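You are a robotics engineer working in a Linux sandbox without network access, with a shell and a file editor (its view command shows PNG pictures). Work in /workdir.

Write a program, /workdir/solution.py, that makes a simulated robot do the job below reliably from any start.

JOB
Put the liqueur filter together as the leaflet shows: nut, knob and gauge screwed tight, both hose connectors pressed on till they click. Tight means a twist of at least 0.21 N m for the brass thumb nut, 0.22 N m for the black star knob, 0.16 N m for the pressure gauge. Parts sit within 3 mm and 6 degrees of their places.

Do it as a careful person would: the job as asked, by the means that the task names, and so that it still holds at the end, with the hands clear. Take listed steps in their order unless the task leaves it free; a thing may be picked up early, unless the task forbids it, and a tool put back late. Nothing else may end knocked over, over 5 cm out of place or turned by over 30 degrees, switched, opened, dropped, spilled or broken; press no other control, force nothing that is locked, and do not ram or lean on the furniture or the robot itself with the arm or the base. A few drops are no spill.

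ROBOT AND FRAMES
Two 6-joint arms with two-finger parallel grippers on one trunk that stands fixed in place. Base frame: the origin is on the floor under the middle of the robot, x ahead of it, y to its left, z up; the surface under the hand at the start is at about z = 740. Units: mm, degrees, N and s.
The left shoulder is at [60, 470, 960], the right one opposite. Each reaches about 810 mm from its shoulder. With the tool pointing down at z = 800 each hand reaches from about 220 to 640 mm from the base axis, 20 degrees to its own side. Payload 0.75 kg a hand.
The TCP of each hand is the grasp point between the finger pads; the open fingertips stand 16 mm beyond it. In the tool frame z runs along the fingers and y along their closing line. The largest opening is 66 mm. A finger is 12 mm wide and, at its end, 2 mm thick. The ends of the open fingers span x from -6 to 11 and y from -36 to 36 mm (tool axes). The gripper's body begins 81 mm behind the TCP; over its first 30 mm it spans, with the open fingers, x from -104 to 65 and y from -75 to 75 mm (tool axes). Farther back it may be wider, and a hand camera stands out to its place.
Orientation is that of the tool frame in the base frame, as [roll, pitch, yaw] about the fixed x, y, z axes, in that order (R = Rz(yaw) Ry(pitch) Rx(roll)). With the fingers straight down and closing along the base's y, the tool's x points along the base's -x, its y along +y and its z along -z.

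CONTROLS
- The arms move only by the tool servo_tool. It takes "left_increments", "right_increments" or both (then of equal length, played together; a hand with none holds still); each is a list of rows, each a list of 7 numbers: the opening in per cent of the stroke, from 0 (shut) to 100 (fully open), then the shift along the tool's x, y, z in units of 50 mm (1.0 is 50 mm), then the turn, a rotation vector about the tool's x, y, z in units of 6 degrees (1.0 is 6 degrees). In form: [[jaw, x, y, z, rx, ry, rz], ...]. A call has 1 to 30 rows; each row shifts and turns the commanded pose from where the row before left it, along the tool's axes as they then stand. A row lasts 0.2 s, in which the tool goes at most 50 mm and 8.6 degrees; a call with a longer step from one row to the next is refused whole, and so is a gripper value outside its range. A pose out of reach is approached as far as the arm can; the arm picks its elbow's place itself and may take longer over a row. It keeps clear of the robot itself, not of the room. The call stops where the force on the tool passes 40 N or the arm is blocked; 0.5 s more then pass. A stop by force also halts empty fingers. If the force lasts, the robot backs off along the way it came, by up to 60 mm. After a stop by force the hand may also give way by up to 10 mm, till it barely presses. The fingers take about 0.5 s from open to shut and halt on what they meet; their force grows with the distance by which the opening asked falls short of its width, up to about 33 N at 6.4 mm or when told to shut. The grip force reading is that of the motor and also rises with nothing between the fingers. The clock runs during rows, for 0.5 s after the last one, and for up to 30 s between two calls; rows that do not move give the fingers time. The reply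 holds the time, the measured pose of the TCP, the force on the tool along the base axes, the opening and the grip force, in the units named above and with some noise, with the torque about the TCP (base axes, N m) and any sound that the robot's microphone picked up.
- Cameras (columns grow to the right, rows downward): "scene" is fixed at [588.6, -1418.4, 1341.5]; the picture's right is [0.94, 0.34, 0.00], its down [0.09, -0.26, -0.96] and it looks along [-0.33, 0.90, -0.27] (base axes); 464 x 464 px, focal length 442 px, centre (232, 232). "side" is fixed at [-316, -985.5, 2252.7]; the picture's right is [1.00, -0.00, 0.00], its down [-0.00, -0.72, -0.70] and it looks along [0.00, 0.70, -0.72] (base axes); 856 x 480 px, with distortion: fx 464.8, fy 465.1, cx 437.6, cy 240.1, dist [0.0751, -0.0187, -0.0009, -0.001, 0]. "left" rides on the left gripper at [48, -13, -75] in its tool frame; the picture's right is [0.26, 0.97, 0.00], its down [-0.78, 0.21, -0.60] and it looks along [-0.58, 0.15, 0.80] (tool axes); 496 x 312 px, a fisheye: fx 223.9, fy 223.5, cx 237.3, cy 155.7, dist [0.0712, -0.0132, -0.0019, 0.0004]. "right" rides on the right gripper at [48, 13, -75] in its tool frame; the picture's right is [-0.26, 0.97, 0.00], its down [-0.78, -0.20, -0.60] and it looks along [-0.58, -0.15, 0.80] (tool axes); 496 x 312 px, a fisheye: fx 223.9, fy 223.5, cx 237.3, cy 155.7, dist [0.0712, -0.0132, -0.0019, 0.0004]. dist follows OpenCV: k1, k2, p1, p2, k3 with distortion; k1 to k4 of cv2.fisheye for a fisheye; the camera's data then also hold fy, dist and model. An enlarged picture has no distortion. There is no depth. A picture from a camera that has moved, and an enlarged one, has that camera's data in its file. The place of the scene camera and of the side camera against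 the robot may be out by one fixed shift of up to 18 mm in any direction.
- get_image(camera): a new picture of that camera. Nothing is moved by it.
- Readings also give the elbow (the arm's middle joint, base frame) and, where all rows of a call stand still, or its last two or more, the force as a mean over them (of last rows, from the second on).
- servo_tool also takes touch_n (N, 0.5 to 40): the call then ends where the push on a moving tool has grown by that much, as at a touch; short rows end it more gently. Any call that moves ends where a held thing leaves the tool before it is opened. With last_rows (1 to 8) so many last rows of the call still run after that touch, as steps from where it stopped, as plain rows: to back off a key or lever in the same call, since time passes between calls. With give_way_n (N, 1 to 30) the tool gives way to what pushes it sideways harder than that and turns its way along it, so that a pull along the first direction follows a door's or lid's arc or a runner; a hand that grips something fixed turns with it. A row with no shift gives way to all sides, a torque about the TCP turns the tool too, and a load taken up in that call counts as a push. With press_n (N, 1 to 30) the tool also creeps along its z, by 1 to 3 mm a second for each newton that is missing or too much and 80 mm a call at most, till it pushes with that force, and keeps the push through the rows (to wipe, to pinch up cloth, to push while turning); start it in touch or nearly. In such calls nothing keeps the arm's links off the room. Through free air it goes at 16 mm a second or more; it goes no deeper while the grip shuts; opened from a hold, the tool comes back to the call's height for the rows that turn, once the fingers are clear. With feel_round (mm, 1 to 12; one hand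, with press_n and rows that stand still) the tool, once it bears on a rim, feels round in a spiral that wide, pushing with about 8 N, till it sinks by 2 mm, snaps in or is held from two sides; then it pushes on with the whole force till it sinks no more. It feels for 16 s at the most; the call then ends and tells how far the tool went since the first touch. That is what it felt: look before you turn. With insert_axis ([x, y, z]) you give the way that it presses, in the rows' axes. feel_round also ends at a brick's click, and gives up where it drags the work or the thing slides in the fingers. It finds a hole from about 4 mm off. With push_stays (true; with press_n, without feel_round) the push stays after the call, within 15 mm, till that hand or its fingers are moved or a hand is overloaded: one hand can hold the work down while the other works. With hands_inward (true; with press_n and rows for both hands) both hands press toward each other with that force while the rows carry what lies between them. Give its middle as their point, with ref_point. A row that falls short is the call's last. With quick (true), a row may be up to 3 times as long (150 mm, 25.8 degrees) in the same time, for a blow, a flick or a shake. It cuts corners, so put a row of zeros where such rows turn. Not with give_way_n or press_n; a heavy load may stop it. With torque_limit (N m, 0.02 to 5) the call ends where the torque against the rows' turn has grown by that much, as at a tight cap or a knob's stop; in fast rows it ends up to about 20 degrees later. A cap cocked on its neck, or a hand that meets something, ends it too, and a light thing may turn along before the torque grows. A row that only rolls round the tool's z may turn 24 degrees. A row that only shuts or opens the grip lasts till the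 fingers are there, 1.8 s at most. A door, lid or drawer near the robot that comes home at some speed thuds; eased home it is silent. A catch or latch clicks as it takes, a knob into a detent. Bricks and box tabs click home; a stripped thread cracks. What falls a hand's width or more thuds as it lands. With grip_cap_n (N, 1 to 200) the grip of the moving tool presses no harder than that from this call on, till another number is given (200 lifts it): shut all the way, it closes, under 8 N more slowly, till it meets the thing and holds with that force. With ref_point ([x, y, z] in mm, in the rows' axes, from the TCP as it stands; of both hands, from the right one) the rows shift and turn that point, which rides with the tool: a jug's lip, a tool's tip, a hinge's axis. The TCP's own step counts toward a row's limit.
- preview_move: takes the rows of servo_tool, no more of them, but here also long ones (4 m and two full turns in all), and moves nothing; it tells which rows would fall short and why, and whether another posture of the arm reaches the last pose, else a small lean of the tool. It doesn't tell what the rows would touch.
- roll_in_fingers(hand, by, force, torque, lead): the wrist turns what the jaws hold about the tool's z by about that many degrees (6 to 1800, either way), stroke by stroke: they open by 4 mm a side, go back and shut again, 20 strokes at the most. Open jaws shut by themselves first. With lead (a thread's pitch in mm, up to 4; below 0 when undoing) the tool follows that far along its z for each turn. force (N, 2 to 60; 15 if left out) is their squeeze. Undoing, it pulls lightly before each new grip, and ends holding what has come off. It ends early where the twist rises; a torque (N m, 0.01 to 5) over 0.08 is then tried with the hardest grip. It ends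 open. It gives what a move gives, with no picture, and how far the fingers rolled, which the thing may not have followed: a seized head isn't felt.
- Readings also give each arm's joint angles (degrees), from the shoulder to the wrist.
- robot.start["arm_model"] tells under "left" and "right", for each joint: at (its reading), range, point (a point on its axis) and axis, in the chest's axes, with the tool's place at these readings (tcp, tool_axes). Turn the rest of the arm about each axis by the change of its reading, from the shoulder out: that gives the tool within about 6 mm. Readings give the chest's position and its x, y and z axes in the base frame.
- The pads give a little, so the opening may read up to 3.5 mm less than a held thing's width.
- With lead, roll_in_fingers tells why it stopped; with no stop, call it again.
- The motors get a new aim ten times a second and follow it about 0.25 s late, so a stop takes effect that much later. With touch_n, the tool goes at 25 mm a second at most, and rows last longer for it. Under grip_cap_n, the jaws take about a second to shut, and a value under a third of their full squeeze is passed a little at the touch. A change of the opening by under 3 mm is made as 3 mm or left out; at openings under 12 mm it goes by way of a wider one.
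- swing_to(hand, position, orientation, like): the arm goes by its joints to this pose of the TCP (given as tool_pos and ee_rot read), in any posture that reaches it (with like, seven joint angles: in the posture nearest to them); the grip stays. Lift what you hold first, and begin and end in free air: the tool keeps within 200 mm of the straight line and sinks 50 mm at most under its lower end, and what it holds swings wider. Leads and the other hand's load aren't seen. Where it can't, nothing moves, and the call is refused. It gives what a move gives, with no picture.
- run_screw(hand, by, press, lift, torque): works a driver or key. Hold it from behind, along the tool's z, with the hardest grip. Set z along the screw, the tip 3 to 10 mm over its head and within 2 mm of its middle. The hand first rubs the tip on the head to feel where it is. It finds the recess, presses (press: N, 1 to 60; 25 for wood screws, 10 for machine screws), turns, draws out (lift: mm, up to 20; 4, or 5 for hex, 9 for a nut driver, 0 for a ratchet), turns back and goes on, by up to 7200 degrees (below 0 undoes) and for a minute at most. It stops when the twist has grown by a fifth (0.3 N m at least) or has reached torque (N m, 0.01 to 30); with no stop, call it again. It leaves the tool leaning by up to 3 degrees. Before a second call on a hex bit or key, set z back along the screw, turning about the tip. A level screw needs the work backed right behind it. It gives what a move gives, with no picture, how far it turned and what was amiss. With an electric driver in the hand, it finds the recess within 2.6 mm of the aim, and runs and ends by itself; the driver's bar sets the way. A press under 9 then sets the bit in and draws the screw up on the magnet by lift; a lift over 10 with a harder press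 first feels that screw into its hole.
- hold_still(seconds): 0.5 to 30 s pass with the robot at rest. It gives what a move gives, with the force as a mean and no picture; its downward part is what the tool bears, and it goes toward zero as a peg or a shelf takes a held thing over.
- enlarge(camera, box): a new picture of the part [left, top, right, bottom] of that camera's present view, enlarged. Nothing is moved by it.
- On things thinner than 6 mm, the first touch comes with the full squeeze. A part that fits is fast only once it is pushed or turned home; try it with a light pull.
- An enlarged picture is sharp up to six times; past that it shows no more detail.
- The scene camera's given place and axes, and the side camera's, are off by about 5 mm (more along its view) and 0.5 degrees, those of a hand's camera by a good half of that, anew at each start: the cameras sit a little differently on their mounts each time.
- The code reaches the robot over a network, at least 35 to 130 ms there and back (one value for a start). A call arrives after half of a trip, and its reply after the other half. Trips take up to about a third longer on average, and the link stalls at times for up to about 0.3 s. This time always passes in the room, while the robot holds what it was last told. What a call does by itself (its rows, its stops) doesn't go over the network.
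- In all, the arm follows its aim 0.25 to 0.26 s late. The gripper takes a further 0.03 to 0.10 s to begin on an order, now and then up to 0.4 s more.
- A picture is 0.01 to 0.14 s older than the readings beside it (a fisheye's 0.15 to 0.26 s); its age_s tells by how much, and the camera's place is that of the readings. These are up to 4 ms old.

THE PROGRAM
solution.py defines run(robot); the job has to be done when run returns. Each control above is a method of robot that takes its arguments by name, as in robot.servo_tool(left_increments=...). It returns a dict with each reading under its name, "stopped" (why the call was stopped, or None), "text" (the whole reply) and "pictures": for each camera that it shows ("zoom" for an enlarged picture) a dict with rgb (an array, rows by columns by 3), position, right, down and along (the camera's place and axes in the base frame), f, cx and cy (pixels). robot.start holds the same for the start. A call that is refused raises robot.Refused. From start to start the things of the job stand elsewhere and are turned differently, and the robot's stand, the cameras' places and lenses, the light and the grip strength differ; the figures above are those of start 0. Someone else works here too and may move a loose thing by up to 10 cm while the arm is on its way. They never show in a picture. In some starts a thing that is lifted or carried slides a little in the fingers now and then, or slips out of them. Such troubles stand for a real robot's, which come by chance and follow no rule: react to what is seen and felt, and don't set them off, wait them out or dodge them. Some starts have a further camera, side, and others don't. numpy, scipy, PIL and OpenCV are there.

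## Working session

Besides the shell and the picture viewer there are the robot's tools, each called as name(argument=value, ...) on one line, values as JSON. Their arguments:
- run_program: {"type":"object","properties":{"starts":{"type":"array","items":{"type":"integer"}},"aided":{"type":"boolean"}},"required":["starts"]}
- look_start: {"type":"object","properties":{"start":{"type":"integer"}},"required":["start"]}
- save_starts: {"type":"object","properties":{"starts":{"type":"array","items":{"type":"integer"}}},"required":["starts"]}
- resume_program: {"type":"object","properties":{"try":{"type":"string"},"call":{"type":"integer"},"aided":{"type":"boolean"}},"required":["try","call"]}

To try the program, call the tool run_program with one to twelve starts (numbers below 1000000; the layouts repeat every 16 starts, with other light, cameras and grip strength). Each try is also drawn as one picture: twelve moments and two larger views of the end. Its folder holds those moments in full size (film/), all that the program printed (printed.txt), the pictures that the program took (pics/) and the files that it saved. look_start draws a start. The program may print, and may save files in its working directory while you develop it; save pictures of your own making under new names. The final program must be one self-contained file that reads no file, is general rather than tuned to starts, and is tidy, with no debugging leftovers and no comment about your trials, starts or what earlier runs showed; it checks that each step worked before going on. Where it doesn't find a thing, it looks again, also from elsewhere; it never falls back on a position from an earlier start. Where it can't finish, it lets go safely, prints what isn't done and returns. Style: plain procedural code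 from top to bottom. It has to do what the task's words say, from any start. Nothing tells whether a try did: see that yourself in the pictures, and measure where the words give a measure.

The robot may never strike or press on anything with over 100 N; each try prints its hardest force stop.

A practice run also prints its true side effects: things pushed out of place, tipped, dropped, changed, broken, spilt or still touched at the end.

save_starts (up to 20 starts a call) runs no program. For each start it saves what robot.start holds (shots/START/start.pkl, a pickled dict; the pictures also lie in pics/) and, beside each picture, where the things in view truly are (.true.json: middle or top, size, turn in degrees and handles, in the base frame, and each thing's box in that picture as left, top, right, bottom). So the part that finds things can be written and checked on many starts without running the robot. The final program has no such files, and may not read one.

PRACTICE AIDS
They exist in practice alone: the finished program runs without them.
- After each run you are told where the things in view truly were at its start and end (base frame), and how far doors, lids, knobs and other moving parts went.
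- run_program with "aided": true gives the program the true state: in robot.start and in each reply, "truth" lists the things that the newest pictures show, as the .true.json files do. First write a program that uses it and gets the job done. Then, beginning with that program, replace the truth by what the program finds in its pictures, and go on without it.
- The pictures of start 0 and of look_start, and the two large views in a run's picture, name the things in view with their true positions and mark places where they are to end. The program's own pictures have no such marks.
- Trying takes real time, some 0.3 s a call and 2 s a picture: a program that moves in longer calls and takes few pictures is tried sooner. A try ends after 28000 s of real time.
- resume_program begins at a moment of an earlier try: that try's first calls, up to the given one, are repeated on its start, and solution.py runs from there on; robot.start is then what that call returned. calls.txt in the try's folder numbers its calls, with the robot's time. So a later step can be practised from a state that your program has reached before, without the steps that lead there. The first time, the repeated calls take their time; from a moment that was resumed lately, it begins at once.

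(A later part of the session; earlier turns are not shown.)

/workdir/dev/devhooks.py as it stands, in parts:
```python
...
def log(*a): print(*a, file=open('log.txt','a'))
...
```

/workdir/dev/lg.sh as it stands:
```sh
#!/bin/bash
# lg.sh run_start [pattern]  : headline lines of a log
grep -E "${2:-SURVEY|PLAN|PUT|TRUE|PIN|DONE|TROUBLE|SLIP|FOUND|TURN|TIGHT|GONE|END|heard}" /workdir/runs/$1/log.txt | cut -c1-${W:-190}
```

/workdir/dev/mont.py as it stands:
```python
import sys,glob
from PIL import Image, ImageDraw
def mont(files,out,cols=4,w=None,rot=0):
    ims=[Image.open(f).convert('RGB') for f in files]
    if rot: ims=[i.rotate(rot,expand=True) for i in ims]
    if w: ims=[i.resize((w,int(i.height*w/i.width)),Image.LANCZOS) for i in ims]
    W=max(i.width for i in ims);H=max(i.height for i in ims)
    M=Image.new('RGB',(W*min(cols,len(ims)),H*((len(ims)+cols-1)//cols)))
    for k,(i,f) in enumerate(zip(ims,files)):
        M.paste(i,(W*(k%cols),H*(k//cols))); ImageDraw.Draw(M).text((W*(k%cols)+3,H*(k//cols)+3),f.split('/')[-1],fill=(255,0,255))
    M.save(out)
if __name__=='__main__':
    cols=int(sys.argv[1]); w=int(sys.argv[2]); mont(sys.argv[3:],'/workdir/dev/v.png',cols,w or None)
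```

run_program(starts=[49,50,51,52,53,54,56,57,58,59,61,62], aided=true)

```text
start 49: the program ran to its end; ended at 1627 s after 999 calls; force stops 0; side effects: none; picture: runs/029_start49/film.png
truly, at the start (base frame, mm): filter base middle [426.0, -145.0, 819.0], turned 33.0 degrees; red seal ring middle [396.0, 115.0, 753.0], turned -90.0 degrees; blue spacer disc middle [519.0, 185.0, 754.0], turned 167.0 degrees; brown filter pad middle [478.0, 35.0, 754.0], turned -90.0 degrees; blue spacer disc middle [547.0, 10.0, 754.0], turned -62.0 degrees; yellow filter pad middle [538.0, 118.0, 754.0], turned -2.0 degrees; blue spacer disc middle [478.0, 115.0, 754.0], turned -90.0 degrees; white filter pad middle [539.0, 280.0, 745.0], turned -28.0 degrees; blue spacer disc middle [379.0, 0.0, 754.0], turned -57.0 degrees; clear filter bell middle [529.0, -371.0, 804.0], turned -44.0 degrees; brass thumb nut middle [342.0, -356.0, 752.0], turned -83.0 degrees; black star knob middle [429.0, -508.0, 750.0], turned 62.0 degrees; pressure gauge middle [413.0, -265.0, 760.0], turned -179.0 degrees; red hose connector middle [424.0, -388.0, 760.0], turned -38.0 degrees; blue hose connector middle [474.0, -235.0, 751.0], turned -66.0 degrees; fittings board middle [478.0, -375.0, 749.0], turned -90.0 degrees
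truly, at the end (base frame, mm): filter base middle [426.0, -144.0, 819.0], turned 33.0 degrees; red seal ring middle [425.0, -144.0, 770.0], turned -40.0 degrees; blue spacer disc middle [425.0, -144.0, 797.0], turned -131.0 degrees; brown filter pad middle [426.0, -144.0, 787.0], turned -111.0 degrees; blue spacer disc middle [426.0, -144.0, 777.0], turned -110.0 degrees; yellow filter pad middle [426.0, -143.0, 807.0], turned -58.0 degrees; blue spacer disc middle [425.0, -144.0, 817.0], turned -16.0 degrees; white filter pad middle [425.0, -144.0, 827.0], turned 44.0 degrees; blue spacer disc middle [426.0, -145.0, 837.0], turned 163.0 degrees; clear filter bell middle [426.0, -144.0, 829.0], turned -18.0 degrees; brass thumb nut middle [426.0, -144.0, 848.0], turned -172.0 degrees; black star knob middle [426.0, -144.0, 895.0], turned 139.0 degrees; pressure gauge middle [463.0, -81.0, 782.0], turned -1.0 degrees; red hose connector middle [385.0, -204.0, 789.0], turned -43.0 degrees; blue hose connector middle [496.0, -132.0, 789.0], turned -100.0 degrees; fittings board middle [478.0, -375.0, 749.0], turned -90.0 degrees

start 50: the program ran to its end; ended at 1627 s after 1029 calls; force stops 0; side effects: none; picture: runs/029_start50/film.png
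truly, at the start (base frame, mm): filter base middle [404.0, 88.0, 819.0], turned -77.0 degrees; red seal ring middle [396.0, 365.0, 753.0], turned -90.0 degrees; blue spacer disc middle [512.0, 540.0, 745.0], turned -38.0 degrees; brown filter pad middle [485.0, 241.0, 753.0], turned 53.0 degrees; blue spacer disc middle [562.0, 266.0, 754.0], turned -90.0 degrees; yellow filter pad middle [569.0, 362.0, 754.0], turned -45.0 degrees; blue spacer disc middle [478.0, 365.0, 754.0], turned -90.0 degrees; white filter pad middle [419.0, 512.0, 745.0], turned 92.0 degrees; blue spacer disc middle [346.0, 240.0, 751.0], turned -121.0 degrees; clear filter bell middle [560.0, -94.0, 804.0], turned -91.0 degrees; brass thumb nut middle [343.0, -61.0, 752.0], turned -144.0 degrees; black star knob middle [487.0, -199.0, 759.0], turned 31.0 degrees; pressure gauge middle [431.0, -117.0, 765.0], turned -18.0 degrees; red hose connector middle [470.0, -64.0, 760.0], turned -80.0 degrees; blue hose connector middle [380.0, -121.0, 760.0], turned 175.0 degrees; disc board middle [478.0, 365.0, 744.0], turned -90.0 degrees
truly, at the end (base frame, mm): filter base middle [404.0, 88.0, 819.0], turned -77.0 degrees; red seal ring middle [405.0, 88.0, 770.0], turned -87.0 degrees; blue spacer disc middle [405.0, 88.0, 777.0], turned -66.0 degrees; brown filter pad middle [404.0, 88.0, 787.0], turned -114.0 degrees; blue spacer disc middle [404.0, 87.0, 797.0], turned -162.0 degrees; yellow filter pad middle [404.0, 88.0, 807.0], turned -49.0 degrees; blue spacer disc middle [404.0, 87.0, 817.0], turned -73.0 degrees; white filter pad middle [404.0, 88.0, 827.0], turned 1.0 degrees; blue spacer disc middle [404.0, 88.0, 837.0], turned 13.0 degrees; clear filter bell middle [404.0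, 87.0, 829.0], turned -28.0 degrees; brass thumb nut middle [404.0, 88.0, 848.0], turned -54.0 degrees; black star knob middle [404.0, 88.0, 895.0], turned -19.0 degrees; pressure gauge middle [450.0, 30.0, 782.0], turned 47.0 degrees; red hose connector middle [362.0, 146.0, 789.0], turned -159.0 degrees; blue hose connector middle [391.0, 18.0, 796.0], turned -56.0 degrees; disc board middle [478.0, 365.0, 744.0], turned -90.0 degrees
Not done: blue hose connector (it isn't on its pin).

start 51: the program ran to its end; ended at 2200 s after 1366 calls; force stops 0; side effects: none; picture: runs/029_start51/film.png
truly, at the start (base frame, mm): filter base middle [469.0, -63.0, 819.0], turned 11.0 degrees; red seal ring middle [446.0, 215.0, 753.0], turned -90.0 degrees; blue spacer disc middle [534.0, 373.0, 745.0], turned 60.0 degrees; brown filter pad middle [535.0, 97.0, 754.0], turned -1.0 degrees; blue spacer disc middle [631.0, 108.0, 754.0], turned -132.0 degrees; yellow filter pad middle [610.0, 215.0, 754.0], turned -90.0 degrees; blue spacer disc middle [528.0, 215.0, 754.0], turned -90.0 degrees; white filter pad middle [520.0, 295.0, 754.0], turned 33.0 degrees; blue spacer disc middle [449.0, 117.0, 754.0], turned -102.0 degrees; clear filter bell middle [599.0, -240.0, 804.0], turned -89.0 degrees; brass thumb nut middle [498.0, -234.0, 755.0], turned 51.0 degrees; black star knob middle [529.0, -354.0, 759.0], turned -107.0 degrees; pressure gauge middle [601.0, -320.0, 765.0], turned -89.0 degrees; red hose connector middle [401.0, -289.0, 760.0], turned 53.0 degrees; blue hose connector middle [407.0, -339.0, 760.0], turned -41.0 degrees; disc board middle [528.0, 215.0, 744.0], turned -90.0 degrees
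truly, at the end (base frame, mm): filter base middle [463.0, -55.0, 819.0], turned 14.0 degrees; red seal ring middle [463.0, -56.0, 770.0], turned 113.0 degrees; blue spacer disc middle [462.0, -55.0, 837.0], turned -68.0 degrees; brown filter pad middle [463.0, -56.0, 787.0], turned 13.0 degrees; blue spacer disc middle [462.0, -56.0, 817.0], turned -178.0 degrees; yellow filter pad middle [463.0, -55.0, 807.0], turned -162.0 degrees; blue spacer disc middle [463.0, -55.0, 777.0], turned -69.0 degrees; white filter pad middle [462.0, -56.0, 827.0], turned 107.0 degrees; blue spacer disc middle [462.0, -56.0, 797.0], turned -146.0 degrees; clear filter bell middle [462.0, -56.0, 829.0], turned -33.0 degrees; brass thumb nut middle [463.0, -55.0, 848.0], turned 58.0 degrees; black star knob middle [463.0, -55.0, 895.0], turned -126.0 degrees; pressure gauge middle [519.0, -8.0, 782.0], turned 179.0 degrees; red hose connector middle [406.0, -99.0, 789.0], turned -150.0 degrees; blue hose connector middle [533.0, -66.0, 789.0], turned -96.0 degrees; fittings board middle [518.0, -282.0, 749.0], turned -89.0 degrees

start 52: the program ran to its end; ended at 2694 s after 1607 calls; force stops 0; side effects: none; picture: runs/029_start52/film.png
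truly, at the start (base frame, mm): filter base middle [451.0, -35.0, 819.0], turned -100.0 degrees; red seal ring middle [380.0, 208.0, 753.0], turned -91.0 degrees; blue spacer disc middle [525.0, 344.0, 751.0], turned -57.0 degrees; brown filter pad middle [470.0, 112.0, 754.0], turned 151.0 degrees; blue spacer disc middle [608.0, 109.0, 752.0], turned 132.0 degrees; yellow filter pad middle [531.0, 211.0, 754.0], turned -92.0 degrees; blue spacer disc middle [453.0, 211.0, 754.0], turned -15.0 degrees; white filter pad middle [424.0, 392.0, 745.0], turned 72.0 degrees; blue spacer disc middle [372.0, 119.0, 754.0], turned -155.0 degrees; clear filter bell middle [545.0, -86.0, 768.0], turned -27.0 degrees; brass thumb nut middle [369.0, -218.0, 755.0], turned 179.0 degrees; black star knob middle [402.0, -370.0, 755.0], turned 62.0 degrees; pressure gauge middle [592.0, -343.0, 765.0], turned 2.0 degrees; red hose connector middle [456.0, -285.0, 760.0], turned -23.0 degrees; blue hose connector middle [403.0, -266.0, 760.0], turned 94.0 degrees; disc board middle [478.0, 215.0, 744.0], turned -90.0 degrees
truly, at the end (base frame, mm): filter base middle [451.0, -35.0, 819.0], turned -100.0 degrees; red seal ring middle [452.0, -36.0, 770.0], turned -36.0 degrees; blue spacer disc middle [451.0, -35.0, 817.0], turned -172.0 degrees; brown filter pad middle [452.0, -36.0, 787.0], turned 123.0 degrees; blue spacer disc middle [452.0, -36.0, 777.0], turned 123.0 degrees; yellow filter pad middle [451.0, -35.0, 807.0], turned -166.0 degrees; blue spacer disc middle [450.0, -35.0, 797.0], turned -70.0 degrees; white filter pad middle [450.0, -35.0, 827.0], turned -133.0 degrees; blue spacer disc middle [450.0, -36.0, 837.0], turned -4.0 degrees; clear filter bell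 middle [450.0, -35.0, 829.0], turned 159.0 degrees; brass thumb nut middle [451.0, -35.0, 848.0], turned -95.0 degrees; black star knob middle [451.0, -35.0, 895.0], turned -136.0 degrees; pressure gauge middle [471.0, -106.0, 782.0], turned 76.0 degrees; red hose connector middle [434.0, 35.0, 789.0], turned -167.0 degrees; blue hose connector middle [411.0, -96.0, 789.0], turned 132.0 degrees; fittings board middle [478.0, -275.0, 749.0], turned -90.0 degrees

start 53: the program ran to its end; ended at 1618 s after 948 calls; force stops 0; side effects: none; picture: runs/029_start53/film.png
truly, at the start (base frame, mm): filter base middle [400.0, -147.0, 819.0], turned -137.0 degrees; red seal ring middle [279.0, 217.0, 749.0], turned -113.0 degrees; blue spacer disc middle [547.0, 254.0, 750.0], turned -128.0 degrees; brown filter pad middle [428.0, 35.0, 754.0], turned -90.0 degrees; blue spacer disc middle [510.0, 35.0, 754.0], turned -90.0 degrees; yellow filter pad middle [510.0, 115.0, 754.0], turned -90.0 degrees; blue spacer disc middle [421.0, 159.0, 754.0], turned -141.0 degrees; white filter pad middle [400.0, 274.0, 745.0], turned -163.0 degrees; blue spacer disc middle [360.0, 23.0, 754.0], turned 115.0 degrees; clear filter bell middle [459.0, -315.0, 804.0], turned 84.0 degrees; brass thumb nut middle [398.0, -290.0, 755.0], turned -161.0 degrees; black star knob middle [428.0, -450.0, 759.0], turned -60.0 degrees; pressure gauge middle [493.0, -409.0, 765.0], turned -100.0 degrees; red hose connector middle [256.0, -317.0, 750.0], turned -15.0 degrees; blue hose connector middle [554.0, -274.0, 751.0], turned 61.0 degrees; disc board middle [428.0, 115.0, 744.0], turned -90.0 degrees
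truly, at the end (base frame, mm): filter base middle [400.0, -148.0, 819.0], turned -137.0 degrees; red seal ring middle [400.0, -147.0, 770.0], turned 24.0 degrees; blue spacer disc middle [400.0, -147.0, 777.0], turned 81.0 degrees; brown filter pad middle [400.0, -147.0, 787.0], turned -170.0 degrees; blue spacer disc middle [400.0, -148.0, 837.0], turned -143.0 degrees; yellow filter pad middle [400.0, -147.0, 807.0], turned 169.0 degrees; blue spacer disc middle [400.0, -147.0, 797.0], turned 126.0 degrees; white filter pad middle [400.0, -147.0, 827.0], turned -103.0 degrees; blue spacer disc middle [400.0, -147.0, 817.0], turned 65.0 degrees; clear filter bell middle [401.0, -148.0, 829.0], turned 109.0 degrees; brass thumb nut middle [400.0, -148.0, 848.0], turned -76.0 degrees; black star knob middle [400.0, -148.0, 895.0], turned -116.0 degrees; pressure gauge middle [373.0, -216.0, 782.0], turned -76.0 degrees; red hose connector middle [430.0, -82.0, 789.0], turned 47.0 degrees; blue hose connector middle [333.0, -172.0, 789.0], turned -17.0 degrees; fittings board middle [426.0, -374.0, 749.0], turned -95.0 degrees

start 54: the program ran to its end; ended at 1455 s after 934 calls; force stops 0; side effects: none; picture: runs/029_start54/film.png
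truly, at the start (base frame, mm): filter base middle [399.0, -15.0, 819.0], turned 1.0 degrees; red seal ring middle [349.0, 300.0, 752.0], turned -85.0 degrees; blue spacer disc middle [404.0, 442.0, 745.0], turned 136.0 degrees; brown filter pad middle [488.0, 199.0, 754.0], turned -17.0 degrees; blue spacer disc middle [555.0, 213.0, 754.0], turned -4.0 degrees; yellow filter pad middle [575.0, 284.0, 754.0], turned 132.0 degrees; blue spacer disc middle [494.0, 289.0, 754.0], turned 92.0 degrees; white filter pad middle [509.0, 445.0, 745.0], turned -39.0 degrees; blue spacer disc middle [382.0, 178.0, 754.0], turned -25.0 degrees; clear filter bell middle [293.0, -320.0, 769.0], turned -65.0 degrees; brass thumb nut middle [592.0, -275.0, 755.0], turned 18.0 degrees; black star knob middle [453.0, -281.0, 759.0], turned -67.0 degrees; pressure gauge middle [556.0, -196.0, 765.0], turned -33.0 degrees; red hose connector middle [574.0, -133.0, 753.0], turned 140.0 degrees; blue hose connector middle [500.0, -133.0, 753.0], turned 35.0 degrees; fittings board middle [478.0, -225.0, 749.0], turned -90.0 degrees
truly, at the end (base frame, mm): filter base middle [400.0, -22.0, 819.0], turned 2.0 degrees; red seal ring middle [400.0, -22.0, 770.0], turned 99.0 degrees; blue spacer disc middle [400.0, -22.0, 817.0], turned 47.0 degrees; brown filter pad middle [400.0, -21.0, 787.0], turned 7.0 degrees; blue spacer disc middle [400.0, -21.0, 777.0], turned 4.0 degrees; yellow filter pad middle [400.0, -21.0, 807.0], turned 138.0 degrees; blue spacer disc middle [400.0, -22.0, 797.0], turned 91.0 degrees; white filter pad middle [400.0, -22.0, 827.0], turned 104.0 degrees; blue spacer disc middle [400.0, -21.0, 837.0], turned -2.0 degrees; clear filter bell middle [399.0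, -21.0, 829.0], turned -19.0 degrees; brass thumb nut middle [400.0, -22.0, 848.0], turned 27.0 degrees; black star knob middle [400.0, -22.0, 895.0], turned -67.0 degrees; pressure gauge middle [455.0, -18.0, 786.0], turned 34.0 degrees; red hose connector middle [573.0, -132.0, 753.0], turned 141.0 degrees; blue hose connector middle [500.0, -133.0, 753.0], turned 35.0 degrees; disc board middle [478.0, 265.0, 744.0], turned -90.0 degrees
Not done: pressure gauge, red hose connector, blue hose connector (no way was found to take it and bring it to its place).

start 56: the program ran to its end; ended at 1683 s after 1142 calls; force stops 0; side effects: none; picture: runs/029_start56/film.png
truly, at the start (base frame, mm): filter base middle [403.0, -87.0, 819.0], turned 124.0 degrees; red seal ring middle [368.0, 173.0, 753.0], turned 24.0 degrees; blue spacer disc middle [568.0, 268.0, 754.0], turned 13.0 degrees; brown filter pad middle [443.0, 70.0, 754.0], turned -145.0 degrees; blue spacer disc middle [556.0, 51.0, 754.0], turned -94.0 degrees; yellow filter pad middle [498.0, 204.0, 754.0], turned -89.0 degrees; blue spacer disc middle [348.0, 295.0, 751.0], turned 28.0 degrees; white filter pad middle [426.0, 297.0, 751.0], turned -10.0 degrees; blue spacer disc middle [347.0, 78.0, 752.0], turned 32.0 degrees; clear filter bell middle [586.0, -331.0, 804.0], turned -2.0 degrees; brass thumb nut middle [458.0, -250.0, 755.0], turned -47.0 degrees; black star knob middle [447.0, -456.0, 750.0], turned 69.0 degrees; pressure gauge middle [385.0, -313.0, 765.0], turned -156.0 degrees; red hose connector middle [358.0, -397.0, 760.0], turned 52.0 degrees; blue hose connector middle [450.0, -341.0, 760.0], turned -159.0 degrees; disc board middle [478.0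, 165.0, 744.0], turned -90.0 degrees
truly, at the end (base frame, mm): filter base middle [402.0, -86.0, 819.0], turned 124.0 degrees; red seal ring middle [402.0, -86.0, 770.0], turned 165.0 degrees; blue spacer disc middle [402.0, -86.0, 777.0], turned -64.0 degrees; brown filter pad middle [402.0, -86.0, 787.0], turned -147.0 degrees; blue spacer disc middle [402.0, -86.0, 817.0], turned -171.0 degrees; yellow filter pad middle [402.0, -86.0, 807.0], turned 92.0 degrees; blue spacer disc middle [402.0, -86.0, 797.0], turned -117.0 degrees; white filter pad middle [401.0, -86.0, 827.0], turned -129.0 degrees; blue spacer disc middle [402.0, -85.0, 837.0], turned 40.0 degrees; clear filter bell middle [402.0, -85.0, 829.0], turned -8.0 degrees; brass thumb nut middle [402.0, -86.0, 848.0], turned -51.0 degrees; black star knob middle [402.0, -86.0, 895.0], turned 24.0 degrees; pressure gauge middle [339.0, -48.0, 782.0], turned 126.0 degrees; red hose connector middle [462.0, -125.0, 789.0], turned -25.0 degrees; blue hose connector middle [388.0, -15.0, 789.0], turned 173.0 degrees; fittings board middle [478.0, -325.0, 749.0], turned -90.0 degrees

start 57: the program ran to its end; ended at 1405 s after 893 calls; force stops 0; side effects: none; picture: runs/029_start57/film.png
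truly, at the start (base frame, mm): filter base middle [418.0, 73.0, 819.0], turned -93.0 degrees; red seal ring middle [346.0, 315.0, 753.0], turned -90.0 degrees; blue spacer disc middle [419.0, 391.0, 754.0], turned 92.0 degrees; brown filter pad middle [432.0, 212.0, 754.0], turned 127.0 degrees; blue spacer disc middle [555.0, 228.0, 753.0], turned -3.0 degrees; yellow filter pad middle [495.0, 336.0, 754.0], turned -5.0 degrees; blue spacer disc middle [428.0, 315.0, 754.0], turned -90.0 degrees; white filter pad middle [392.0, 512.0, 745.0], turned 89.0 degrees; blue spacer disc middle [312.0, 235.0, 754.0], turned 125.0 degrees; clear filter bell middle [481.0, -94.0, 804.0], turned -152.0 degrees; brass thumb nut middle [325.0, -107.0, 755.0], turned 169.0 degrees; black star knob middle [439.0, -349.0, 750.0], turned -161.0 degrees; pressure gauge middle [536.0, -204.0, 765.0], turned -157.0 degrees; red hose connector middle [406.0, -80.0, 753.0], turned 50.0 degrees; blue hose connector middle [324.0, -173.0, 760.0], turned 89.0 degrees; fittings board middle [428.0, -175.0, 749.0], turned -90.0 degrees
truly, at the end (base frame, mm): filter base middle [418.0, 73.0, 819.0], turned -93.0 degrees; red seal ring middle [419.0, 73.0, 770.0], turned -67.0 degrees; blue spacer disc middle [418.0, 72.0, 777.0], turned 33.0 degrees; brown filter pad middle [419.0, 73.0, 787.0], turned 39.0 degrees; blue spacer disc middle [419.0, 73.0, 797.0], turned -177.0 degrees; yellow filter pad middle [419.0, 73.0, 807.0], turned -63.0 degrees; blue spacer disc middle [418.0, 74.0, 817.0], turned -149.0 degrees; white filter pad middle [419.0, 73.0, 827.0], turned -49.0 degrees; blue spacer disc middle [418.0, 73.0, 837.0], turned 9.0 degrees; clear filter bell middle [418.0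, 73.0, 829.0], turned -140.0 degrees; brass thumb nut middle [418.0, 73.0, 848.0], turned 165.0 degrees; black star knob middle [418.0, 73.0, 895.0], turned -72.0 degrees; pressure gauge middle [447.0, 6.0, 782.0], turned -67.0 degrees; red hose connector middle [394.0, 141.0, 789.0], turned 160.0 degrees; blue hose connector middle [386.0, 8.0, 789.0], turned 177.0 degrees; disc board middle [428.0, 315.0, 744.0], turned -90.0 degrees

start 58: the program ran to its end; ended at 1801 s after 1340 calls; force stops 0; side effects: none; picture: runs/029_start58/film.png
truly, at the start (base frame, mm): filter base middle [471.0, 82.0, 819.0], turned 179.0 degrees; red seal ring middle [371.0, 317.0, 753.0], turned -115.0 degrees; blue spacer disc middle [538.0, 377.0, 754.0], turned 175.0 degrees; brown filter pad middle [462.0, 227.0, 754.0], turned -151.0 degrees; blue spacer disc middle [600.0, 189.0, 753.0], turned -93.0 degrees; yellow filter pad middle [576.0, 313.0, 754.0], turned -91.0 degrees; blue spacer disc middle [494.0, 314.0, 754.0], turned -91.0 degrees; white filter pad middle [513.0, 468.0, 745.0], turned 54.0 degrees; blue spacer disc middle [376.0, 216.0, 754.0], turned -90.0 degrees; clear filter bell middle [520.0, -123.0, 804.0], turned 1.0 degrees; brass thumb nut middle [443.0, -151.0, 755.0], turned 20.0 degrees; black star knob middle [440.0, -311.0, 750.0], turned -58.0 degrees; pressure gauge middle [600.0, -106.0, 765.0], turned -19.0 degrees; red hose connector middle [461.0, -203.0, 760.0], turned 137.0 degrees; blue hose connector middle [309.0, -186.0, 751.0], turned -3.0 degrees; fittings board middle [478.0, -175.0, 749.0], turned -90.0 degrees
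truly, at the end (base frame, mm): filter base middle [471.0, 83.0, 819.0], turned 179.0 degrees; red seal ring middle [472.0, 84.0, 770.0], turned -173.0 degrees; blue spacer disc middle [472.0, 82.0, 817.0], turned -128.0 degrees; brown filter pad middle [471.0, 83.0, 787.0], turned -100.0 degrees; blue spacer disc middle [472.0, 83.0, 837.0], turned -152.0 degrees; yellow filter pad middle [471.0, 83.0, 807.0], turned 107.0 degrees; blue spacer disc middle [472.0, 82.0, 777.0], turned -173.0 degrees; white filter pad middle [472.0, 83.0, 827.0], turned 27.0 degrees; blue spacer disc middle [472.0, 83.0, 797.0], turned 34.0 degrees; clear filter bell middle [471.0, 82.0, 830.0], turned 40.0 degrees; brass thumb nut middle [471.0, 83.0, 848.0], turned 100.0 degrees; black star knob middle [471.0, 83.0, 896.0], turned -29.0 degrees; pressure gauge middle [405.0, 52.0, 782.0], turned -25.0 degrees; red hose connector middle [538.0, 110.0, 789.0], turned -3.0 degrees; blue hose connector middle [406.0, 112.0, 789.0], turned 68.0 degrees; disc board middle [494.0, 314.0, 744.0], turned -91.0 degrees

start 59: the program ran to its end; ended at 2648 s after 1586 calls; force stops 0; side effects: none; picture: runs/029_start59/film.png
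truly, at the start (base frame, mm): filter base middle [456.0, -16.0, 819.0], turned 174.0 degrees; red seal ring middle [388.0, 260.0, 753.0], turned 158.0 degrees; blue spacer disc middle [490.0, 388.0, 753.0], turned -140.0 degrees; brown filter pad middle [478.0, 185.0, 754.0], turned -90.0 degrees; blue spacer disc middle [596.0, 176.0, 754.0], turned -35.0 degrees; yellow filter pad middle [560.0, 265.0, 754.0], turned -90.0 degrees; blue spacer disc middle [483.0, 302.0, 754.0], turned -74.0 degrees; white filter pad middle [396.0, 345.0, 754.0], turned -90.0 degrees; blue spacer disc middle [371.0, 170.0, 754.0], turned 126.0 degrees; clear filter bell middle [588.0, -53.0, 769.0], turned 153.0 degrees; brass thumb nut middle [494.0, -171.0, 755.0], turned -81.0 degrees; black star knob middle [452.0, -290.0, 759.0], turned -134.0 degrees; pressure gauge middle [545.0, -281.0, 765.0], turned -135.0 degrees; red hose connector middle [425.0, -160.0, 760.0], turned -135.0 degrees; blue hose connector middle [369.0, -149.0, 760.0], turned -35.0 degrees; disc board middle [478.0, 265.0, 744.0], turned -90.0 degrees
truly, at the end (base frame, mm): filter base middle [455.0, -16.0, 819.0], turned 173.0 degrees; red seal ring middle [456.0, -15.0, 770.0], turned -55.0 degrees; blue spacer disc middle [455.0, -17.0, 777.0], turned 58.0 degrees; brown filter pad middle [456.0, -17.0, 787.0], turned -79.0 degrees; blue spacer disc middle [455.0, -16.0, 797.0], turned -3.0 degrees; yellow filter pad middle [455.0, -17.0, 807.0], turned -116.0 degrees; blue spacer disc middle [455.0, -17.0, 817.0], turned 127.0 degrees; white filter pad middle [456.0, -16.0, 827.0], turned 32.0 degrees; blue spacer disc middle [456.0, -16.0, 837.0], turned -26.0 degrees; clear filter bell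 middle [455.0, -17.0, 829.0], turned 62.0 degrees; brass thumb nut middle [455.0, -16.0, 848.0], turned -173.0 degrees; black star knob middle [455.0, -16.0, 895.0], turned 114.0 degrees; pressure gauge middle [386.0, -40.0, 782.0], turned -51.0 degrees; red hose connector middle [524.0, 4.0, 789.0], turned 155.0 degrees; blue hose connector middle [392.0, 20.0, 789.0], turned 164.0 degrees; disc board middle [478.0, 265.0, 744.0], turned -90.0 degrees

start 61: the program ran to its end; ended at 1462 s after 975 calls; force stops 0; side effects: none; picture: runs/029_start61/film.png
truly, at the start (base frame, mm): filter base middle [376.0, 6.0, 819.0], turned 155.0 degrees; red seal ring middle [310.0, 272.0, 753.0], turned -151.0 degrees; blue spacer disc middle [420.0, 441.0, 745.0], turned -112.0 degrees; brown filter pad middle [466.0, 159.0, 754.0], turned 64.0 degrees; blue spacer disc middle [544.0, 157.0, 754.0], turned -111.0 degrees; yellow filter pad middle [321.0, 385.0, 754.0], turned 135.0 degrees; blue spacer disc middle [430.0, 269.0, 754.0], turned -91.0 degrees; white filter pad middle [427.0, 329.0, 754.0], turned -83.0 degrees; blue spacer disc middle [350.0, 147.0, 753.0], turned 164.0 degrees; clear filter bell middle [444.0, -162.0, 804.0], turned 86.0 degrees; brass thumb nut middle [298.0, -236.0, 753.0], turned -21.0 degrees; black star knob middle [446.0, -378.0, 750.0], turned 94.0 degrees; pressure gauge middle [465.0, -241.0, 765.0], turned -27.0 degrees; red hose connector middle [406.0, -221.0, 760.0], turned 114.0 degrees; blue hose connector middle [376.0, -171.0, 760.0], turned 132.0 degrees; fittings board middle [428.0, -225.0, 749.0], turned -90.0 degrees
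truly, at the end (base frame, mm): filter base middle [375.0, 6.0, 819.0], turned 155.0 degrees; red seal ring middle [375.0, 5.0, 770.0], turned 133.0 degrees; blue spacer disc middle [376.0, 6.0, 817.0], turned -117.0 degrees; brown filter pad middle [375.0, 6.0, 787.0], turned 148.0 degrees; blue spacer disc middle [376.0, 7.0, 837.0], turned -2.0 degrees; yellow filter pad middle [376.0, 6.0, 807.0], turned -151.0 degrees; blue spacer disc middle [376.0, 5.0, 797.0], turned 120.0 degrees; white filter pad middle [376.0, 5.0, 827.0], turned -177.0 degrees; blue spacer disc middle [375.0, 6.0, 777.0], turned 165.0 degrees; clear filter bell middle [375.0, 7.0, 829.0], turned 169.0 degrees; brass thumb nut middle [375.0, 6.0, 848.0], turned -124.0 degrees; black star knob middle [375.0, 6.0, 895.0], turned -23.0 degrees; pressure gauge middle [302.0, 5.0, 782.0], turned -151.0 degrees; red hose connector middle [448.0, 3.0, 789.0], turned -66.0 degrees; blue hose connector middle [327.0, 60.0, 789.0], turned -179.0 degrees; disc board middle [430.0, 269.0, 744.0], turned -91.0 degrees

start 62: the program ran to its end; ended at 1813 s after 1153 calls; force stops 0; side effects: none; picture: runs/029_start62/film.png
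truly, at the start (base frame, mm): filter base middle [419.0, 34.0, 819.0], turned 167.0 degrees; red seal ring middle [396.0, 265.0, 753.0], turned -90.0 degrees; blue spacer disc middle [404.0, 342.0, 754.0], turned 130.0 degrees; brown filter pad middle [459.0, 160.0, 754.0], turned -90.0 degrees; blue spacer disc middle [587.0, 174.0, 754.0], turned 59.0 degrees; yellow filter pad middle [319.0, 380.0, 745.0], turned -180.0 degrees; blue spacer disc middle [496.0, 301.0, 754.0], turned 150.0 degrees; white filter pad middle [583.0, 441.0, 745.0], turned 38.0 degrees; blue spacer disc middle [375.0, 160.0, 754.0], turned -8.0 degrees; clear filter bell middle [624.0, -88.0, 768.0], turned 150.0 degrees; brass thumb nut middle [368.0, -229.0, 755.0], turned 92.0 degrees; black star knob middle [453.0, -292.0, 759.0], turned 136.0 degrees; pressure gauge middle [509.0, -178.0, 765.0], turned 13.0 degrees; red hose connector middle [422.0, -141.0, 760.0], turned 25.0 degrees; blue hose connector middle [374.0, -328.0, 750.0], turned -75.0 degrees; disc board middle [478.0, 265.0, 744.0], turned -90.0 degrees
truly, at the end (base frame, mm): filter base middle [420.0, 36.0, 819.0], turned 168.0 degrees; red seal ring middle [421.0, 36.0, 770.0], turned -65.0 degrees; blue spacer disc middle [420.0, 35.0, 817.0], turned 74.0 degrees; brown filter pad middle [420.0, 35.0, 787.0], turned 155.0 degrees; blue spacer disc middle [421.0, 36.0, 797.0], turned 15.0 degrees; yellow filter pad middle [420.0, 35.0, 807.0], turned -6.0 degrees; blue spacer disc middle [420.0, 36.0, 777.0], turned 105.0 degrees; white filter pad middle [420.0, 35.0, 827.0], turned -31.0 degrees; blue spacer disc middle [420.0, 35.0, 837.0], turned -117.0 degrees; clear filter bell middle [420.0,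 35.0, 829.0], turned 91.0 degrees; brass thumb nut middle [420.0, 36.0, 848.0], turned 124.0 degrees; black star knob middle [420.0, 36.0, 895.0], turned 105.0 degrees; pressure gauge middle [349.0, 18.0, 782.0], turned 82.0 degrees; red hose connector middle [491.0, 51.0, 789.0], turned -72.0 degrees; blue hose connector middle [361.0, 77.0, 794.0], turned -109.0 degrees; disc board middle [478.0, 265.0, 744.0], turned -90.0 degrees
Not done: blue hose connector (it isn't on its pin).
```

```bash
cd /workdir; for s in 49 50 51 52 53 54 56 57 58 59 61 62; do echo "== $s $(stat -c '%y' runs/029_start$s/log.txt | cut -c12-16)"; W=150 dev/lg.sh 029_start$s "TROUBLE|SLIP|FOUND|GONE|NUDGE|crack|thud|PUT False" | sed 's/np.float64//g' | uniq -c | head -12; done
```

```text
== 49 12:50
      1 LOOK yellow filter pad m0.06 s0.14 GONE
      1 FOUND yellow filter pad [521.  62. 754.] [-0.  0.  1.]
== 50 12:51
      6 TROUBLE it isn't on its pin reach_round<press_home<fit_in
== 51 13:05
      1 PUT False 107.5 drop 8
      1 TROUBLE it doesn't sit in its place fit_in
      1 TROUBLE it slipped out of the fingers send<travel<hover
      1 SLIP stopped in row 16 (right hand): the held thing left the tool; the commanded pose is now the measured one 0.0 thud [ 416. -180.  866.]
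      1 FOUND red hose connector [ 572. -323.  761.] [0.52 0.85 0.03]
== 52 13:27
      1 PUT False 106.9 drop 8
      1 PUT False 107.4 drop 8
      1 LOOK clear filter bell m0.07 s0.17 GONE
      1 FOUND clear filter bell [544. -81. 771.] [ 0.48  0.87 -0.06]
      1 LOOK clear filter bell m0.15 s0.41 GONE
      1 FOUND clear filter bell [542. -82. 771.] [ 0.47  0.88 -0.07]
      1 LOOK clear filter bell m0.21 s0.46 GONE
      1 FOUND clear filter bell [544. -81. 771.] [ 0.48  0.88 -0.06]
      1 LOOK clear filter bell m0.16 s0.36 GONE
      1 FOUND clear filter bell [543. -82. 771.] [ 0.45  0.89 -0.08]
      1 LOOK clear filter bell m0.16 s0.70 GONE
      1 FOUND clear filter bell [544. -83. 769.] [0.42 0.91 0.  ]
== 53 12:42
      1 TROUBLE it slipped out of the fingers send<glide<rise
      1 SLIP stopped in row 5 (right hand): the held thing left the tool; the commanded pose is now the measured one 0.0 None [ 499. -401.  838.]
      1 FOUND pressure gauge [ 498. -401.  766.] [0.06 0.03 1.  ]
== 54 12:32
      1 PUT False 108.1 drop 26
      1 TROUBLE it isn't between the fingers screw<fit_in
      1 FOUND pressure gauge [454. -21. 784.] [-0.52  0.85 -0.02]
      5 TROUBLE no way was found to take it and bring it to its place plan_carry<take<deliver
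== 56 12:52
      1 LOOK blue spacer disc m0.00 s0.00 GONE
      1 FOUND blue spacer disc [299. 357. 746.] [-0.    0.02  1.  ]
      1 PUT False 113.3 drop 14
      1 PUT False 109.5 drop 8
== 57 12:47
      1 PUT False 113.8 drop 26
== 58 13:04
      1 TROUBLE it isn't between the fingers screw<fit_in
      1 TROUBLE a pose is out of reach glide<screw<fit_in
      1 TROUBLE it isn't on its pin reach_round<press_home<fit_in
== 59 13:47
      1 TROUBLE it isn't between the fingers screw<fit_in
      1 TROUBLE it isn't on its pin reach_round<screw<fit_in
      1 FOUND pressure gauge [526. -68. 783.] [-0.01 -0.97 -0.23]
      1 LOOK pressure gauge m0.15 s0.21 GONE
      1 FOUND pressure gauge [392. -33. 782.] [0.23 0.26 0.94]
      1 TROUBLE it isn't on its pin reach_round<press_home<fit_in
      1 TROUBLE it was not found find_again<take<deliver
      1 FOUND red hose connector [528.  -3. 789.] [ 0.06 -0.4   0.91]
      1 TROUBLE it could not be picked up take<deliver<fit_in
      2 TROUBLE a pose is out of reach glide<close_in<take
      1 TROUBLE it isn't on its pin reach_round<press_home<fit_in
== 61 12:31
      3 TROUBLE it isn't on its pin reach_round<press_home<fit_in
== 62 12:35
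      1 PUT False 107.0 drop 38
      1 LOOK clear filter bell m0.07 s0.15 GONE
      1 FOUND clear filter bell [ 449. -390.  769.] [ 0.5  -0.87 -0.  ]
      1 LOOK clear filter bell m0.17 s0.70 GONE
      1 FOUND clear filter bell [ 449. -390.  769.] [ 0.51 -0.86  0.01]
      1 LOOK clear filter bell m0.17 s0.69 GONE
      1 FOUND clear filter bell [ 449. -390.  769.] [ 0.5  -0.87 -0.01]
      1 LOOK clear filter bell m0.17 s0.69 GONE
      1 FOUND clear filter bell [ 449. -390.  769.] [ 0.5  -0.87 -0.  ]
      1 LOOK clear filter bell m0.18 s0.74 GONE
      1 FOUND clear filter bell [ 449. -390.  769.] [ 0.5  -0.87  0.01]
      1 TROUBLE it could not be picked up take<deliver<fit_in
```

```bash
cd /workdir && for s in 49 50 51 52 53 56 57 58 59 61 62; do echo "== $s"; sed -n '/DONE 11/,$p' runs/029_start$s/log.txt | grep -E "PLAN|PUT|TRUE|PIN|TROUBLE|snap" | sed 's/np.float64//g; s/hose connector//; s/array//; s/base \[.*//; s/err\[[^]]*\]//; s/<press_home<fit_in//' | cut -c1-100 | uniq | head -14; done
```

```text
== 49
PLAN red  right lean 50.0 z11.0 open 42 cost 7.5 stop None
PUT True 32.3 drop 0
TRUE red  [-65.7 -27.7  33.5] tilt 1 yaw -43.0 
PIN red  m0.18 s0.62 (([ 0.2, -0.1,  6.8]), (0.9))  tilt 0.9/1 true on 
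  939 1518s r bear r5 T[-66.3 -28.3  65.1] F[ 2.  1. 23.] Tz0.02 w9.4  {'heard': 'snap'}
PIN red  m0.20 s0.60 (([-0.5,  0.2,  0.9]), (1.9))  tilt 1.9/2 true on 
TRUE red  [-67.1 -28.   26.5] tilt 2 yaw -43.0 
PLAN blue  right lean 65.0 z11.0 open 34 cost 15.5 stop None
PUT True 30.9 drop 0
TRUE blue  [ 65.8 -27.2  34.5] tilt 1 yaw -100.0 
PIN blue  m0.37 s0.79 (([ 0.3, -0. ,  8.1]), (1.4))  tilt 1.4/1 true on 
  989 1613s r bear r5 T[ 67.7 -31.4  65.3] F[ 2.  1. 20.] Tz0.03 w9.2  {'heard': 'snap'}
PIN blue  m0.48 s0.83 (([0.1, 0. , 1. ]), (0.8))  tilt 0.8/1 true on 
TRUE blue  [ 65.2 -28.1  26.5] tilt 1 yaw -100.0 
== 50
PLAN red  right lean 65.0 z11.0 open 42 cost 10.6 stop None
PLAN red  right lean 65.0 z11.0 open 42 cost 14.4 stop None
PUT True 27.8 drop 0
TRUE red  [-65.  -28.1  30.5] tilt 2 yaw -159.0 
PIN red  m0.18 s0.69 (([-0. ,  0. ,  4.4]), (1.6))  tilt 1.6/2 true on 
  921 1427s l bear r5 T[-65.  -28.4  65.5] F[ 3. -3. 18.] Tz0.01 w9.5  {'heard': 'snap'}
PIN red  m0.12 s0.68 (([-0.6, -0.3,  1.7]), (0.6))  tilt 0.6/1 true on 
TRUE red  [-66.  -27.9  26.5] tilt 1 yaw -159.0 
PLAN blue  right lean 55.0 z11.0 open 34 cost 9.1 stop None
PUT True 32.1 drop 0
TRUE blue  [ 65.3 -28.4  33.5] tilt 0 yaw -56.0 
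PIN blue  m0.06 s0.24 None 
TROUBLE it isn't on its pin reach_round
PIN blue  m0.22 s0.59 (([ 0.6, -0.9, 10.7]), (0.3))  tilt 0.3/1 true on 
== 51
PLAN red  right lean 50.0 z11.0 open 42 cost 7.4 stop None
TROUBLE it slipped out of the fingers send<travel<hover
PLAN red  right lean 65.0 z11.0 open 42 cost 9.6 stop None
PUT True 31.9 drop 0
TRUE red  [-66.7 -27.7  33.5] tilt 3 yaw -149.0 
PIN red  m0.14 s0.64 (([0.2, 0.5, 6.4]), (2.9))  tilt 2.9/3 true on 
  1304 2117s r bear r5 T[-66.4 -27.9  64.2] F[ 2.  2. 19.] Tz-0.01 w9.2  {'heard': 'snap'}
PIN red  m0.04 s0.25 None 
PIN red  m0.38 s0.94 (([-0.2, -0. ,  0.3]), (0.8))  tilt 0.8/1 true on 
TRUE red  [-66.9 -28.7  26.5] tilt 1 yaw -150.0 
PLAN blue  right lean 50.0 z11.0 open 42 cost 7.4 stop None
PUT True 29.5 drop 0
TRUE blue  [ 66.2 -27.8  31.5] tilt 0 yaw -96.0 
PIN blue  m0.34 s0.64 (([ 0.4, -0.4,  3.8]), (0.2))  tilt 0.2/0 true on 
== 52
PLAN red  right lean 50.0 z11.0 open 42 cost 7.9 stop None
PUT True 29.9 drop 0
TRUE red  [-66.2 -27.9  31.5] tilt 1 yaw -167.0 
PIN red  m0.21 s0.71 (([-0.4, -0.4,  4. ]), (1.4))  tilt 1.4/1 true on 
  1535 2594s l bear r5 T[-67.9 -28.7  65.9] F[ 3. -4. 18.] Tz-0.02 w9.2  {'heard': 'snap'}
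PIN red  m0.18 s0.61 (([-0.4,  0.1,  0.8]), (2.0))  tilt 2.0/1 true on 
TRUE red  [-66.  -28.9  26.5] tilt 1 yaw -167.0 
PLAN blue  right lean 50.0 z11.0 open 34 cost 9.0 stop None
PUT True 30.4 drop 0
TRUE blue  [ 66.8 -27.8  31.5] tilt 3 yaw 132.0 
PIN blue  m0.09 s0.30 None 
TROUBLE it isn't on its pin reach_round
PIN blue  m0.34 s0.56 (([0.7, 0.3, 3.8]), (1.3))  tilt 1.3/3 true on 
PIN blue  m0.12 s0.65 (([0.1, 0.1, 4.9]), (2.8))  tilt 2.8/3 true on 
== 53
PLAN red  right lean 65.0 z11.0 open 42 cost 10.9 stop None
PUT True 28.2 drop 0
TRUE red  [-66.2 -29.9  30.5] tilt 5 yaw 47.0 
PIN red  m0.17 s0.58 (([ 0.2, -0.5,  5.1]), (4.9))  tilt 4.9/5 true on 
  868 1464s r bear r5 T[-67.1 -29.8  69. ] F[ 0. -1. 20.] Tz-0.00 w9.0  {'heard': 'snap'}
PIN red  m0.17 s0.50 (([-0.5, -0.5,  1.9]), (3.7))  tilt 3.7/4 true on 
TRUE red  [-66.9 -29.2  26.5] tilt 4 yaw 47.0 
PLAN blue  right lean -90.0 z11.0 open 42 cost 16.1 stop (([393., -43., 751.]), array([-0.9,  0.5,  
PLAN blue  right lean 50.0 z11.0 open 42 cost 7.5 stop None
PUT True 29.4 drop 0
TRUE blue  [ 64.7 -28.9  30.5] tilt 2 yaw -17.0 
PIN blue  m0.13 s0.65 (([-0. , -0.1,  5.1]), (2.1))  tilt 2.1/2 true on 
  938 1605s r bear r4 T[ 65.8 -27.3  65.5] F[ 2.  2. 17.] Tz0.01 w9.5  {'heard': 'snap'}
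PIN blue  m0.15 s0.47 (([ 0.7, -0.7,  2.1]), (0.9))  tilt 0.9/1 true on 
== 56
PLAN red  right lean 50.0 z11.0 open 42 cost 7.3 stop None
PUT True 29.1 drop 0
TRUE red  [-66.2 -26.5  29.5] tilt 2 yaw -24.0 
PIN red  m0.32 s0.70 (([ 0.1, -0. ,  2.8]), (2.1))  tilt 2.1/2 true on 
  1075 1573s r bear r5 T[-70.1 -28.9  62.5] F[ 2.  2. 19.] Tz0.03 w9.4  {'heard': 'snap'}
PIN red  m0.45 s0.85 (([ 0.1, -0.2, -0.4]), (0.5))  tilt 0.5/1 true on 
TRUE red  [-65.9 -27.9  26.5] tilt 1 yaw -25.0 
PLAN blue  right lean 50.0 z11.0 open 29 cost 20.0 stop None
PUT True 29.5 drop 0
TRUE blue  [ 66.1 -28.9  31.5] tilt 1 yaw 174.0 
PIN blue  m0.16 s0.76 (([-0.1, -0.2,  3.6]), (1.8))  tilt 1.8/1 true on 
  1132 1668s l bear r5 T[ 65.6 -27.8  64.7] F[ 2. -3. 20.] Tz0.02 w9.4  {'heard': 'snap'}
PIN blue  m0.25 s0.67 (([ 0.2, -0.1,  0.5]), (1.5))  tilt 1.5/1 true on 
TRUE blue  [ 66.7 -28.1  26.5] tilt 1 yaw 173.0 
== 57
PLAN red  right lean 50.0 z11.0 open 34 cost 10.4 stop None
PUT True 29.6 drop 0
TRUE red  [-67.8 -25.6  30.5] tilt 5 yaw 160.0 
PIN red  m0.19 s0.68 (([-0.6, -0.8,  4.2]), (5.0))  tilt 5.0/5 true on 
  829 1296s l bear r5 T[-68.4 -28.5  65.9] F[ 1. -1. 24.] Tz0.00 w9.2  {'heard': 'snap'}
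PIN red  m0.18 s0.65 (([-0.2, -0. ,  0.8]), (4.4))  tilt 4.4/4 true on 
TRUE red  [-67.6 -27.6  26.5] tilt 4 yaw 160.0 
PLAN blue  right lean -55.0 z11.0 open 42 cost 8.9 stop None
PUT True 28.2 drop 0
TRUE blue  [ 65.6 -29.6  29.5] tilt 4 yaw 177.0 
PIN blue  m0.12 s0.59 (([ 0.1, -0.4,  3.8]), (4.1))  tilt 4.1/4 true on 
  882 1389s r bear r5 T[ 67.4 -30.1  66.9] F[ 3.  4. 20.] Tz0.01 w9.2  {'heard': 'snap'}
PIN blue  m0.20 s0.56 (([ 0.3, -0.6,  1.7]), (4.3))  tilt 4.3/4 true on 
TRUE blue  [ 66.6 -28.6  26.5] tilt 4 yaw 177.0 
== 58
PLAN red  right lean 45.0 z11.0 open 42 cost 21.2 stop (([314.,   4., 740.]), array([0., 0., 1.]))
PLAN red  left lean 15.0 z11.0 open 42 cost 2.5 stop None
PUT True 30.3 drop 0
TRUE red  [-66.6 -26.2  31.5] tilt 3 yaw -3.0 
PIN red  m0.23 s0.68 (([-0.1, -0.2,  5.1]), (1.8))  tilt 1.8/3 true on 
  1270 1696s l bear r5 T[-66.6 -30.8  67.1] F[ 2. -1. 18.] Tz0.00 w9.2  {'heard': 'snap'}
PIN red  m0.17 s0.64 (([-0.3, -0.6, -0.2]), (1.4))  tilt 1.4/1 true on 
TRUE red  [-65.5 -28.1  26.5] tilt 1 yaw -3.0 
PLAN blue  right lean 50.0 z11.0 open 42 cost 8.5 stop None
PUT True 28.1 drop 0
TRUE blue  [ 64.5 -27.9  30.5] tilt 2 yaw 68.0 
PIN blue  m0.08 s0.22 None 
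TROUBLE it isn't on its pin reach_round
PIN blue  m0.47 s0.77 (([0.1, 0.1, 3.5]), (2.5))  tilt 2.5/2 true on 
== 59
PLAN red  right lean 50.0 z11.0 open 42 cost 7.3 stop None
PLAN red  left lean 25.0 z14.0 open 42 cost 3.7 stop None
PUT True 31.0 drop 0
TRUE red  [-68.1 -19.4  32.5] tilt 25 yaw 174.0 
PIN red  m0.21 s0.33 None 
TROUBLE it isn't on its pin reach_round
PIN red  m0.06 s0.15 None 
PIN red  m0.10 s0.21 None 
PIN red  m0.07 s0.22 None 
TROUBLE it was not found find_again<take<deliver
PIN red  m0.10 s0.24 None 
PIN red  m0.05 s0.18 None 
PIN red  m0.11 s0.23 None 
PLAN red  left lean 60.0 z11.0 open 42 cost 9.8 stop None
== 61
PLAN red  right lean 65.0 z11.0 open 42 cost 9.5 stop None
PUT True 29.0 drop 0
TRUE red  [-66.9 -26.8  32.5] tilt 5 yaw -66.0 
PIN red  m0.40 s0.75 (([-0.9,  0.5,  5. ]), (5.4))  tilt 5.4/5 true on 
  880 1331s r bear r5 T[-70.4 -25.3  64.3] F[-1. -0. 24.] Tz-0.05 w9.4  {'heard': 'snap'}
PIN red  m0.20 s0.40 (([-1.6,  0.6,  0. ]), (2.6))  tilt 2.6/4 true on 
TRUE red  [-67.4 -28.1  26.5] tilt 4 yaw -66.0 
PLAN blue  right lean 50.0 z11.0 open 42 cost 8.9 stop None
PUT True 28.4 drop 0
TRUE blue  [ 65.9 -27.7  30.5] tilt 1 yaw -178.0 
PIN blue  m0.13 s0.33 None 
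TROUBLE it isn't on its pin reach_round
PIN blue  m0.46 s0.85 (([-0. , -0.1,  4.6]), (1.0))  tilt 1.0/1 true on 
PIN blue  m0.12 s0.31 None 
== 62
PLAN red  right lean 60.0 z11.0 open 42 cost 7.9 stop None
PUT True 29.0 drop 0
TRUE red  [-65.4 -29.2  30.5] tilt 4 yaw -72.0 
PIN red  m0.19 s0.72 (([ 0. , -0.9,  4.1]), (4.5))  tilt 4.5/4 true on 
  1044 1660s l bear r5 T[-66.  -33.3  66.6] F[-1. -0. 20.] Tz-0.00 w9.3  {'heard': 'snap'}
PIN red  m0.20 s0.73 (([-0.5, -0.9,  0.3]), (4.2))  tilt 4.2/4 true on 
TRUE red  [-66.3 -29.4  26.5] tilt 4 yaw -72.0 
PLAN blue  right lean 55.0 z11.0 open 34 cost 11.9 stop None
PUT True 28.8 drop 0
TRUE blue  [ 66.2 -27.8  31.5] tilt 0 yaw -109.0 
PIN blue  m0.07 s0.32 None 
TROUBLE it isn't on its pin reach_round
PIN blue  m0.46 s0.81 (([0.1, 0.2, 3.9]), (0.6))  tilt 0.6/1 true on 
PIN blue  m0.08 s0.23 None 
```

```bash
cd /workdir/runs && cat > ../dev/fails.py <<'E'
import sys,re,glob,os
# list pin pictures whose PIN line says None
for run in sys.argv[1:]:
    L=[l for l in open(f'/workdir/runs/{run}/log.txt') if l.startswith('PIN')]; F=sorted(glob.glob(f'/workdir/runs/{run}/o*_pin.jpg'))
    for l,f in zip(L,F):
        if 'None' in l: print(f)
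E
python3 ../dev/fails.py 029_start50 | head -1 > /tmp/l; for s in 51 52 58 61 62; do python3 ../dev/fails.py 029_start$s | head -1 >> /tmp/l; done; python3 ../dev/fails.py 029_start59 | sed -n '1p;5p' >> /tmp/l; cat /tmp/l; python3 ../dev/mont.py 4 380 $(cat /tmp/l)
```

```text
/workdir/runs/029_start50/o0958_pin.jpg
/workdir/runs/029_start51/o1146_pin.jpg
/workdir/runs/029_start52/o1578_pin.jpg
/workdir/runs/029_start58/o1306_pin.jpg
/workdir/runs/029_start61/o0921_pin.jpg
/workdir/runs/029_start62/o1090_pin.jpg
/workdir/runs/029_start59/o1009_pin.jpg
/workdir/runs/029_start59/o1308_pin.jpg
```

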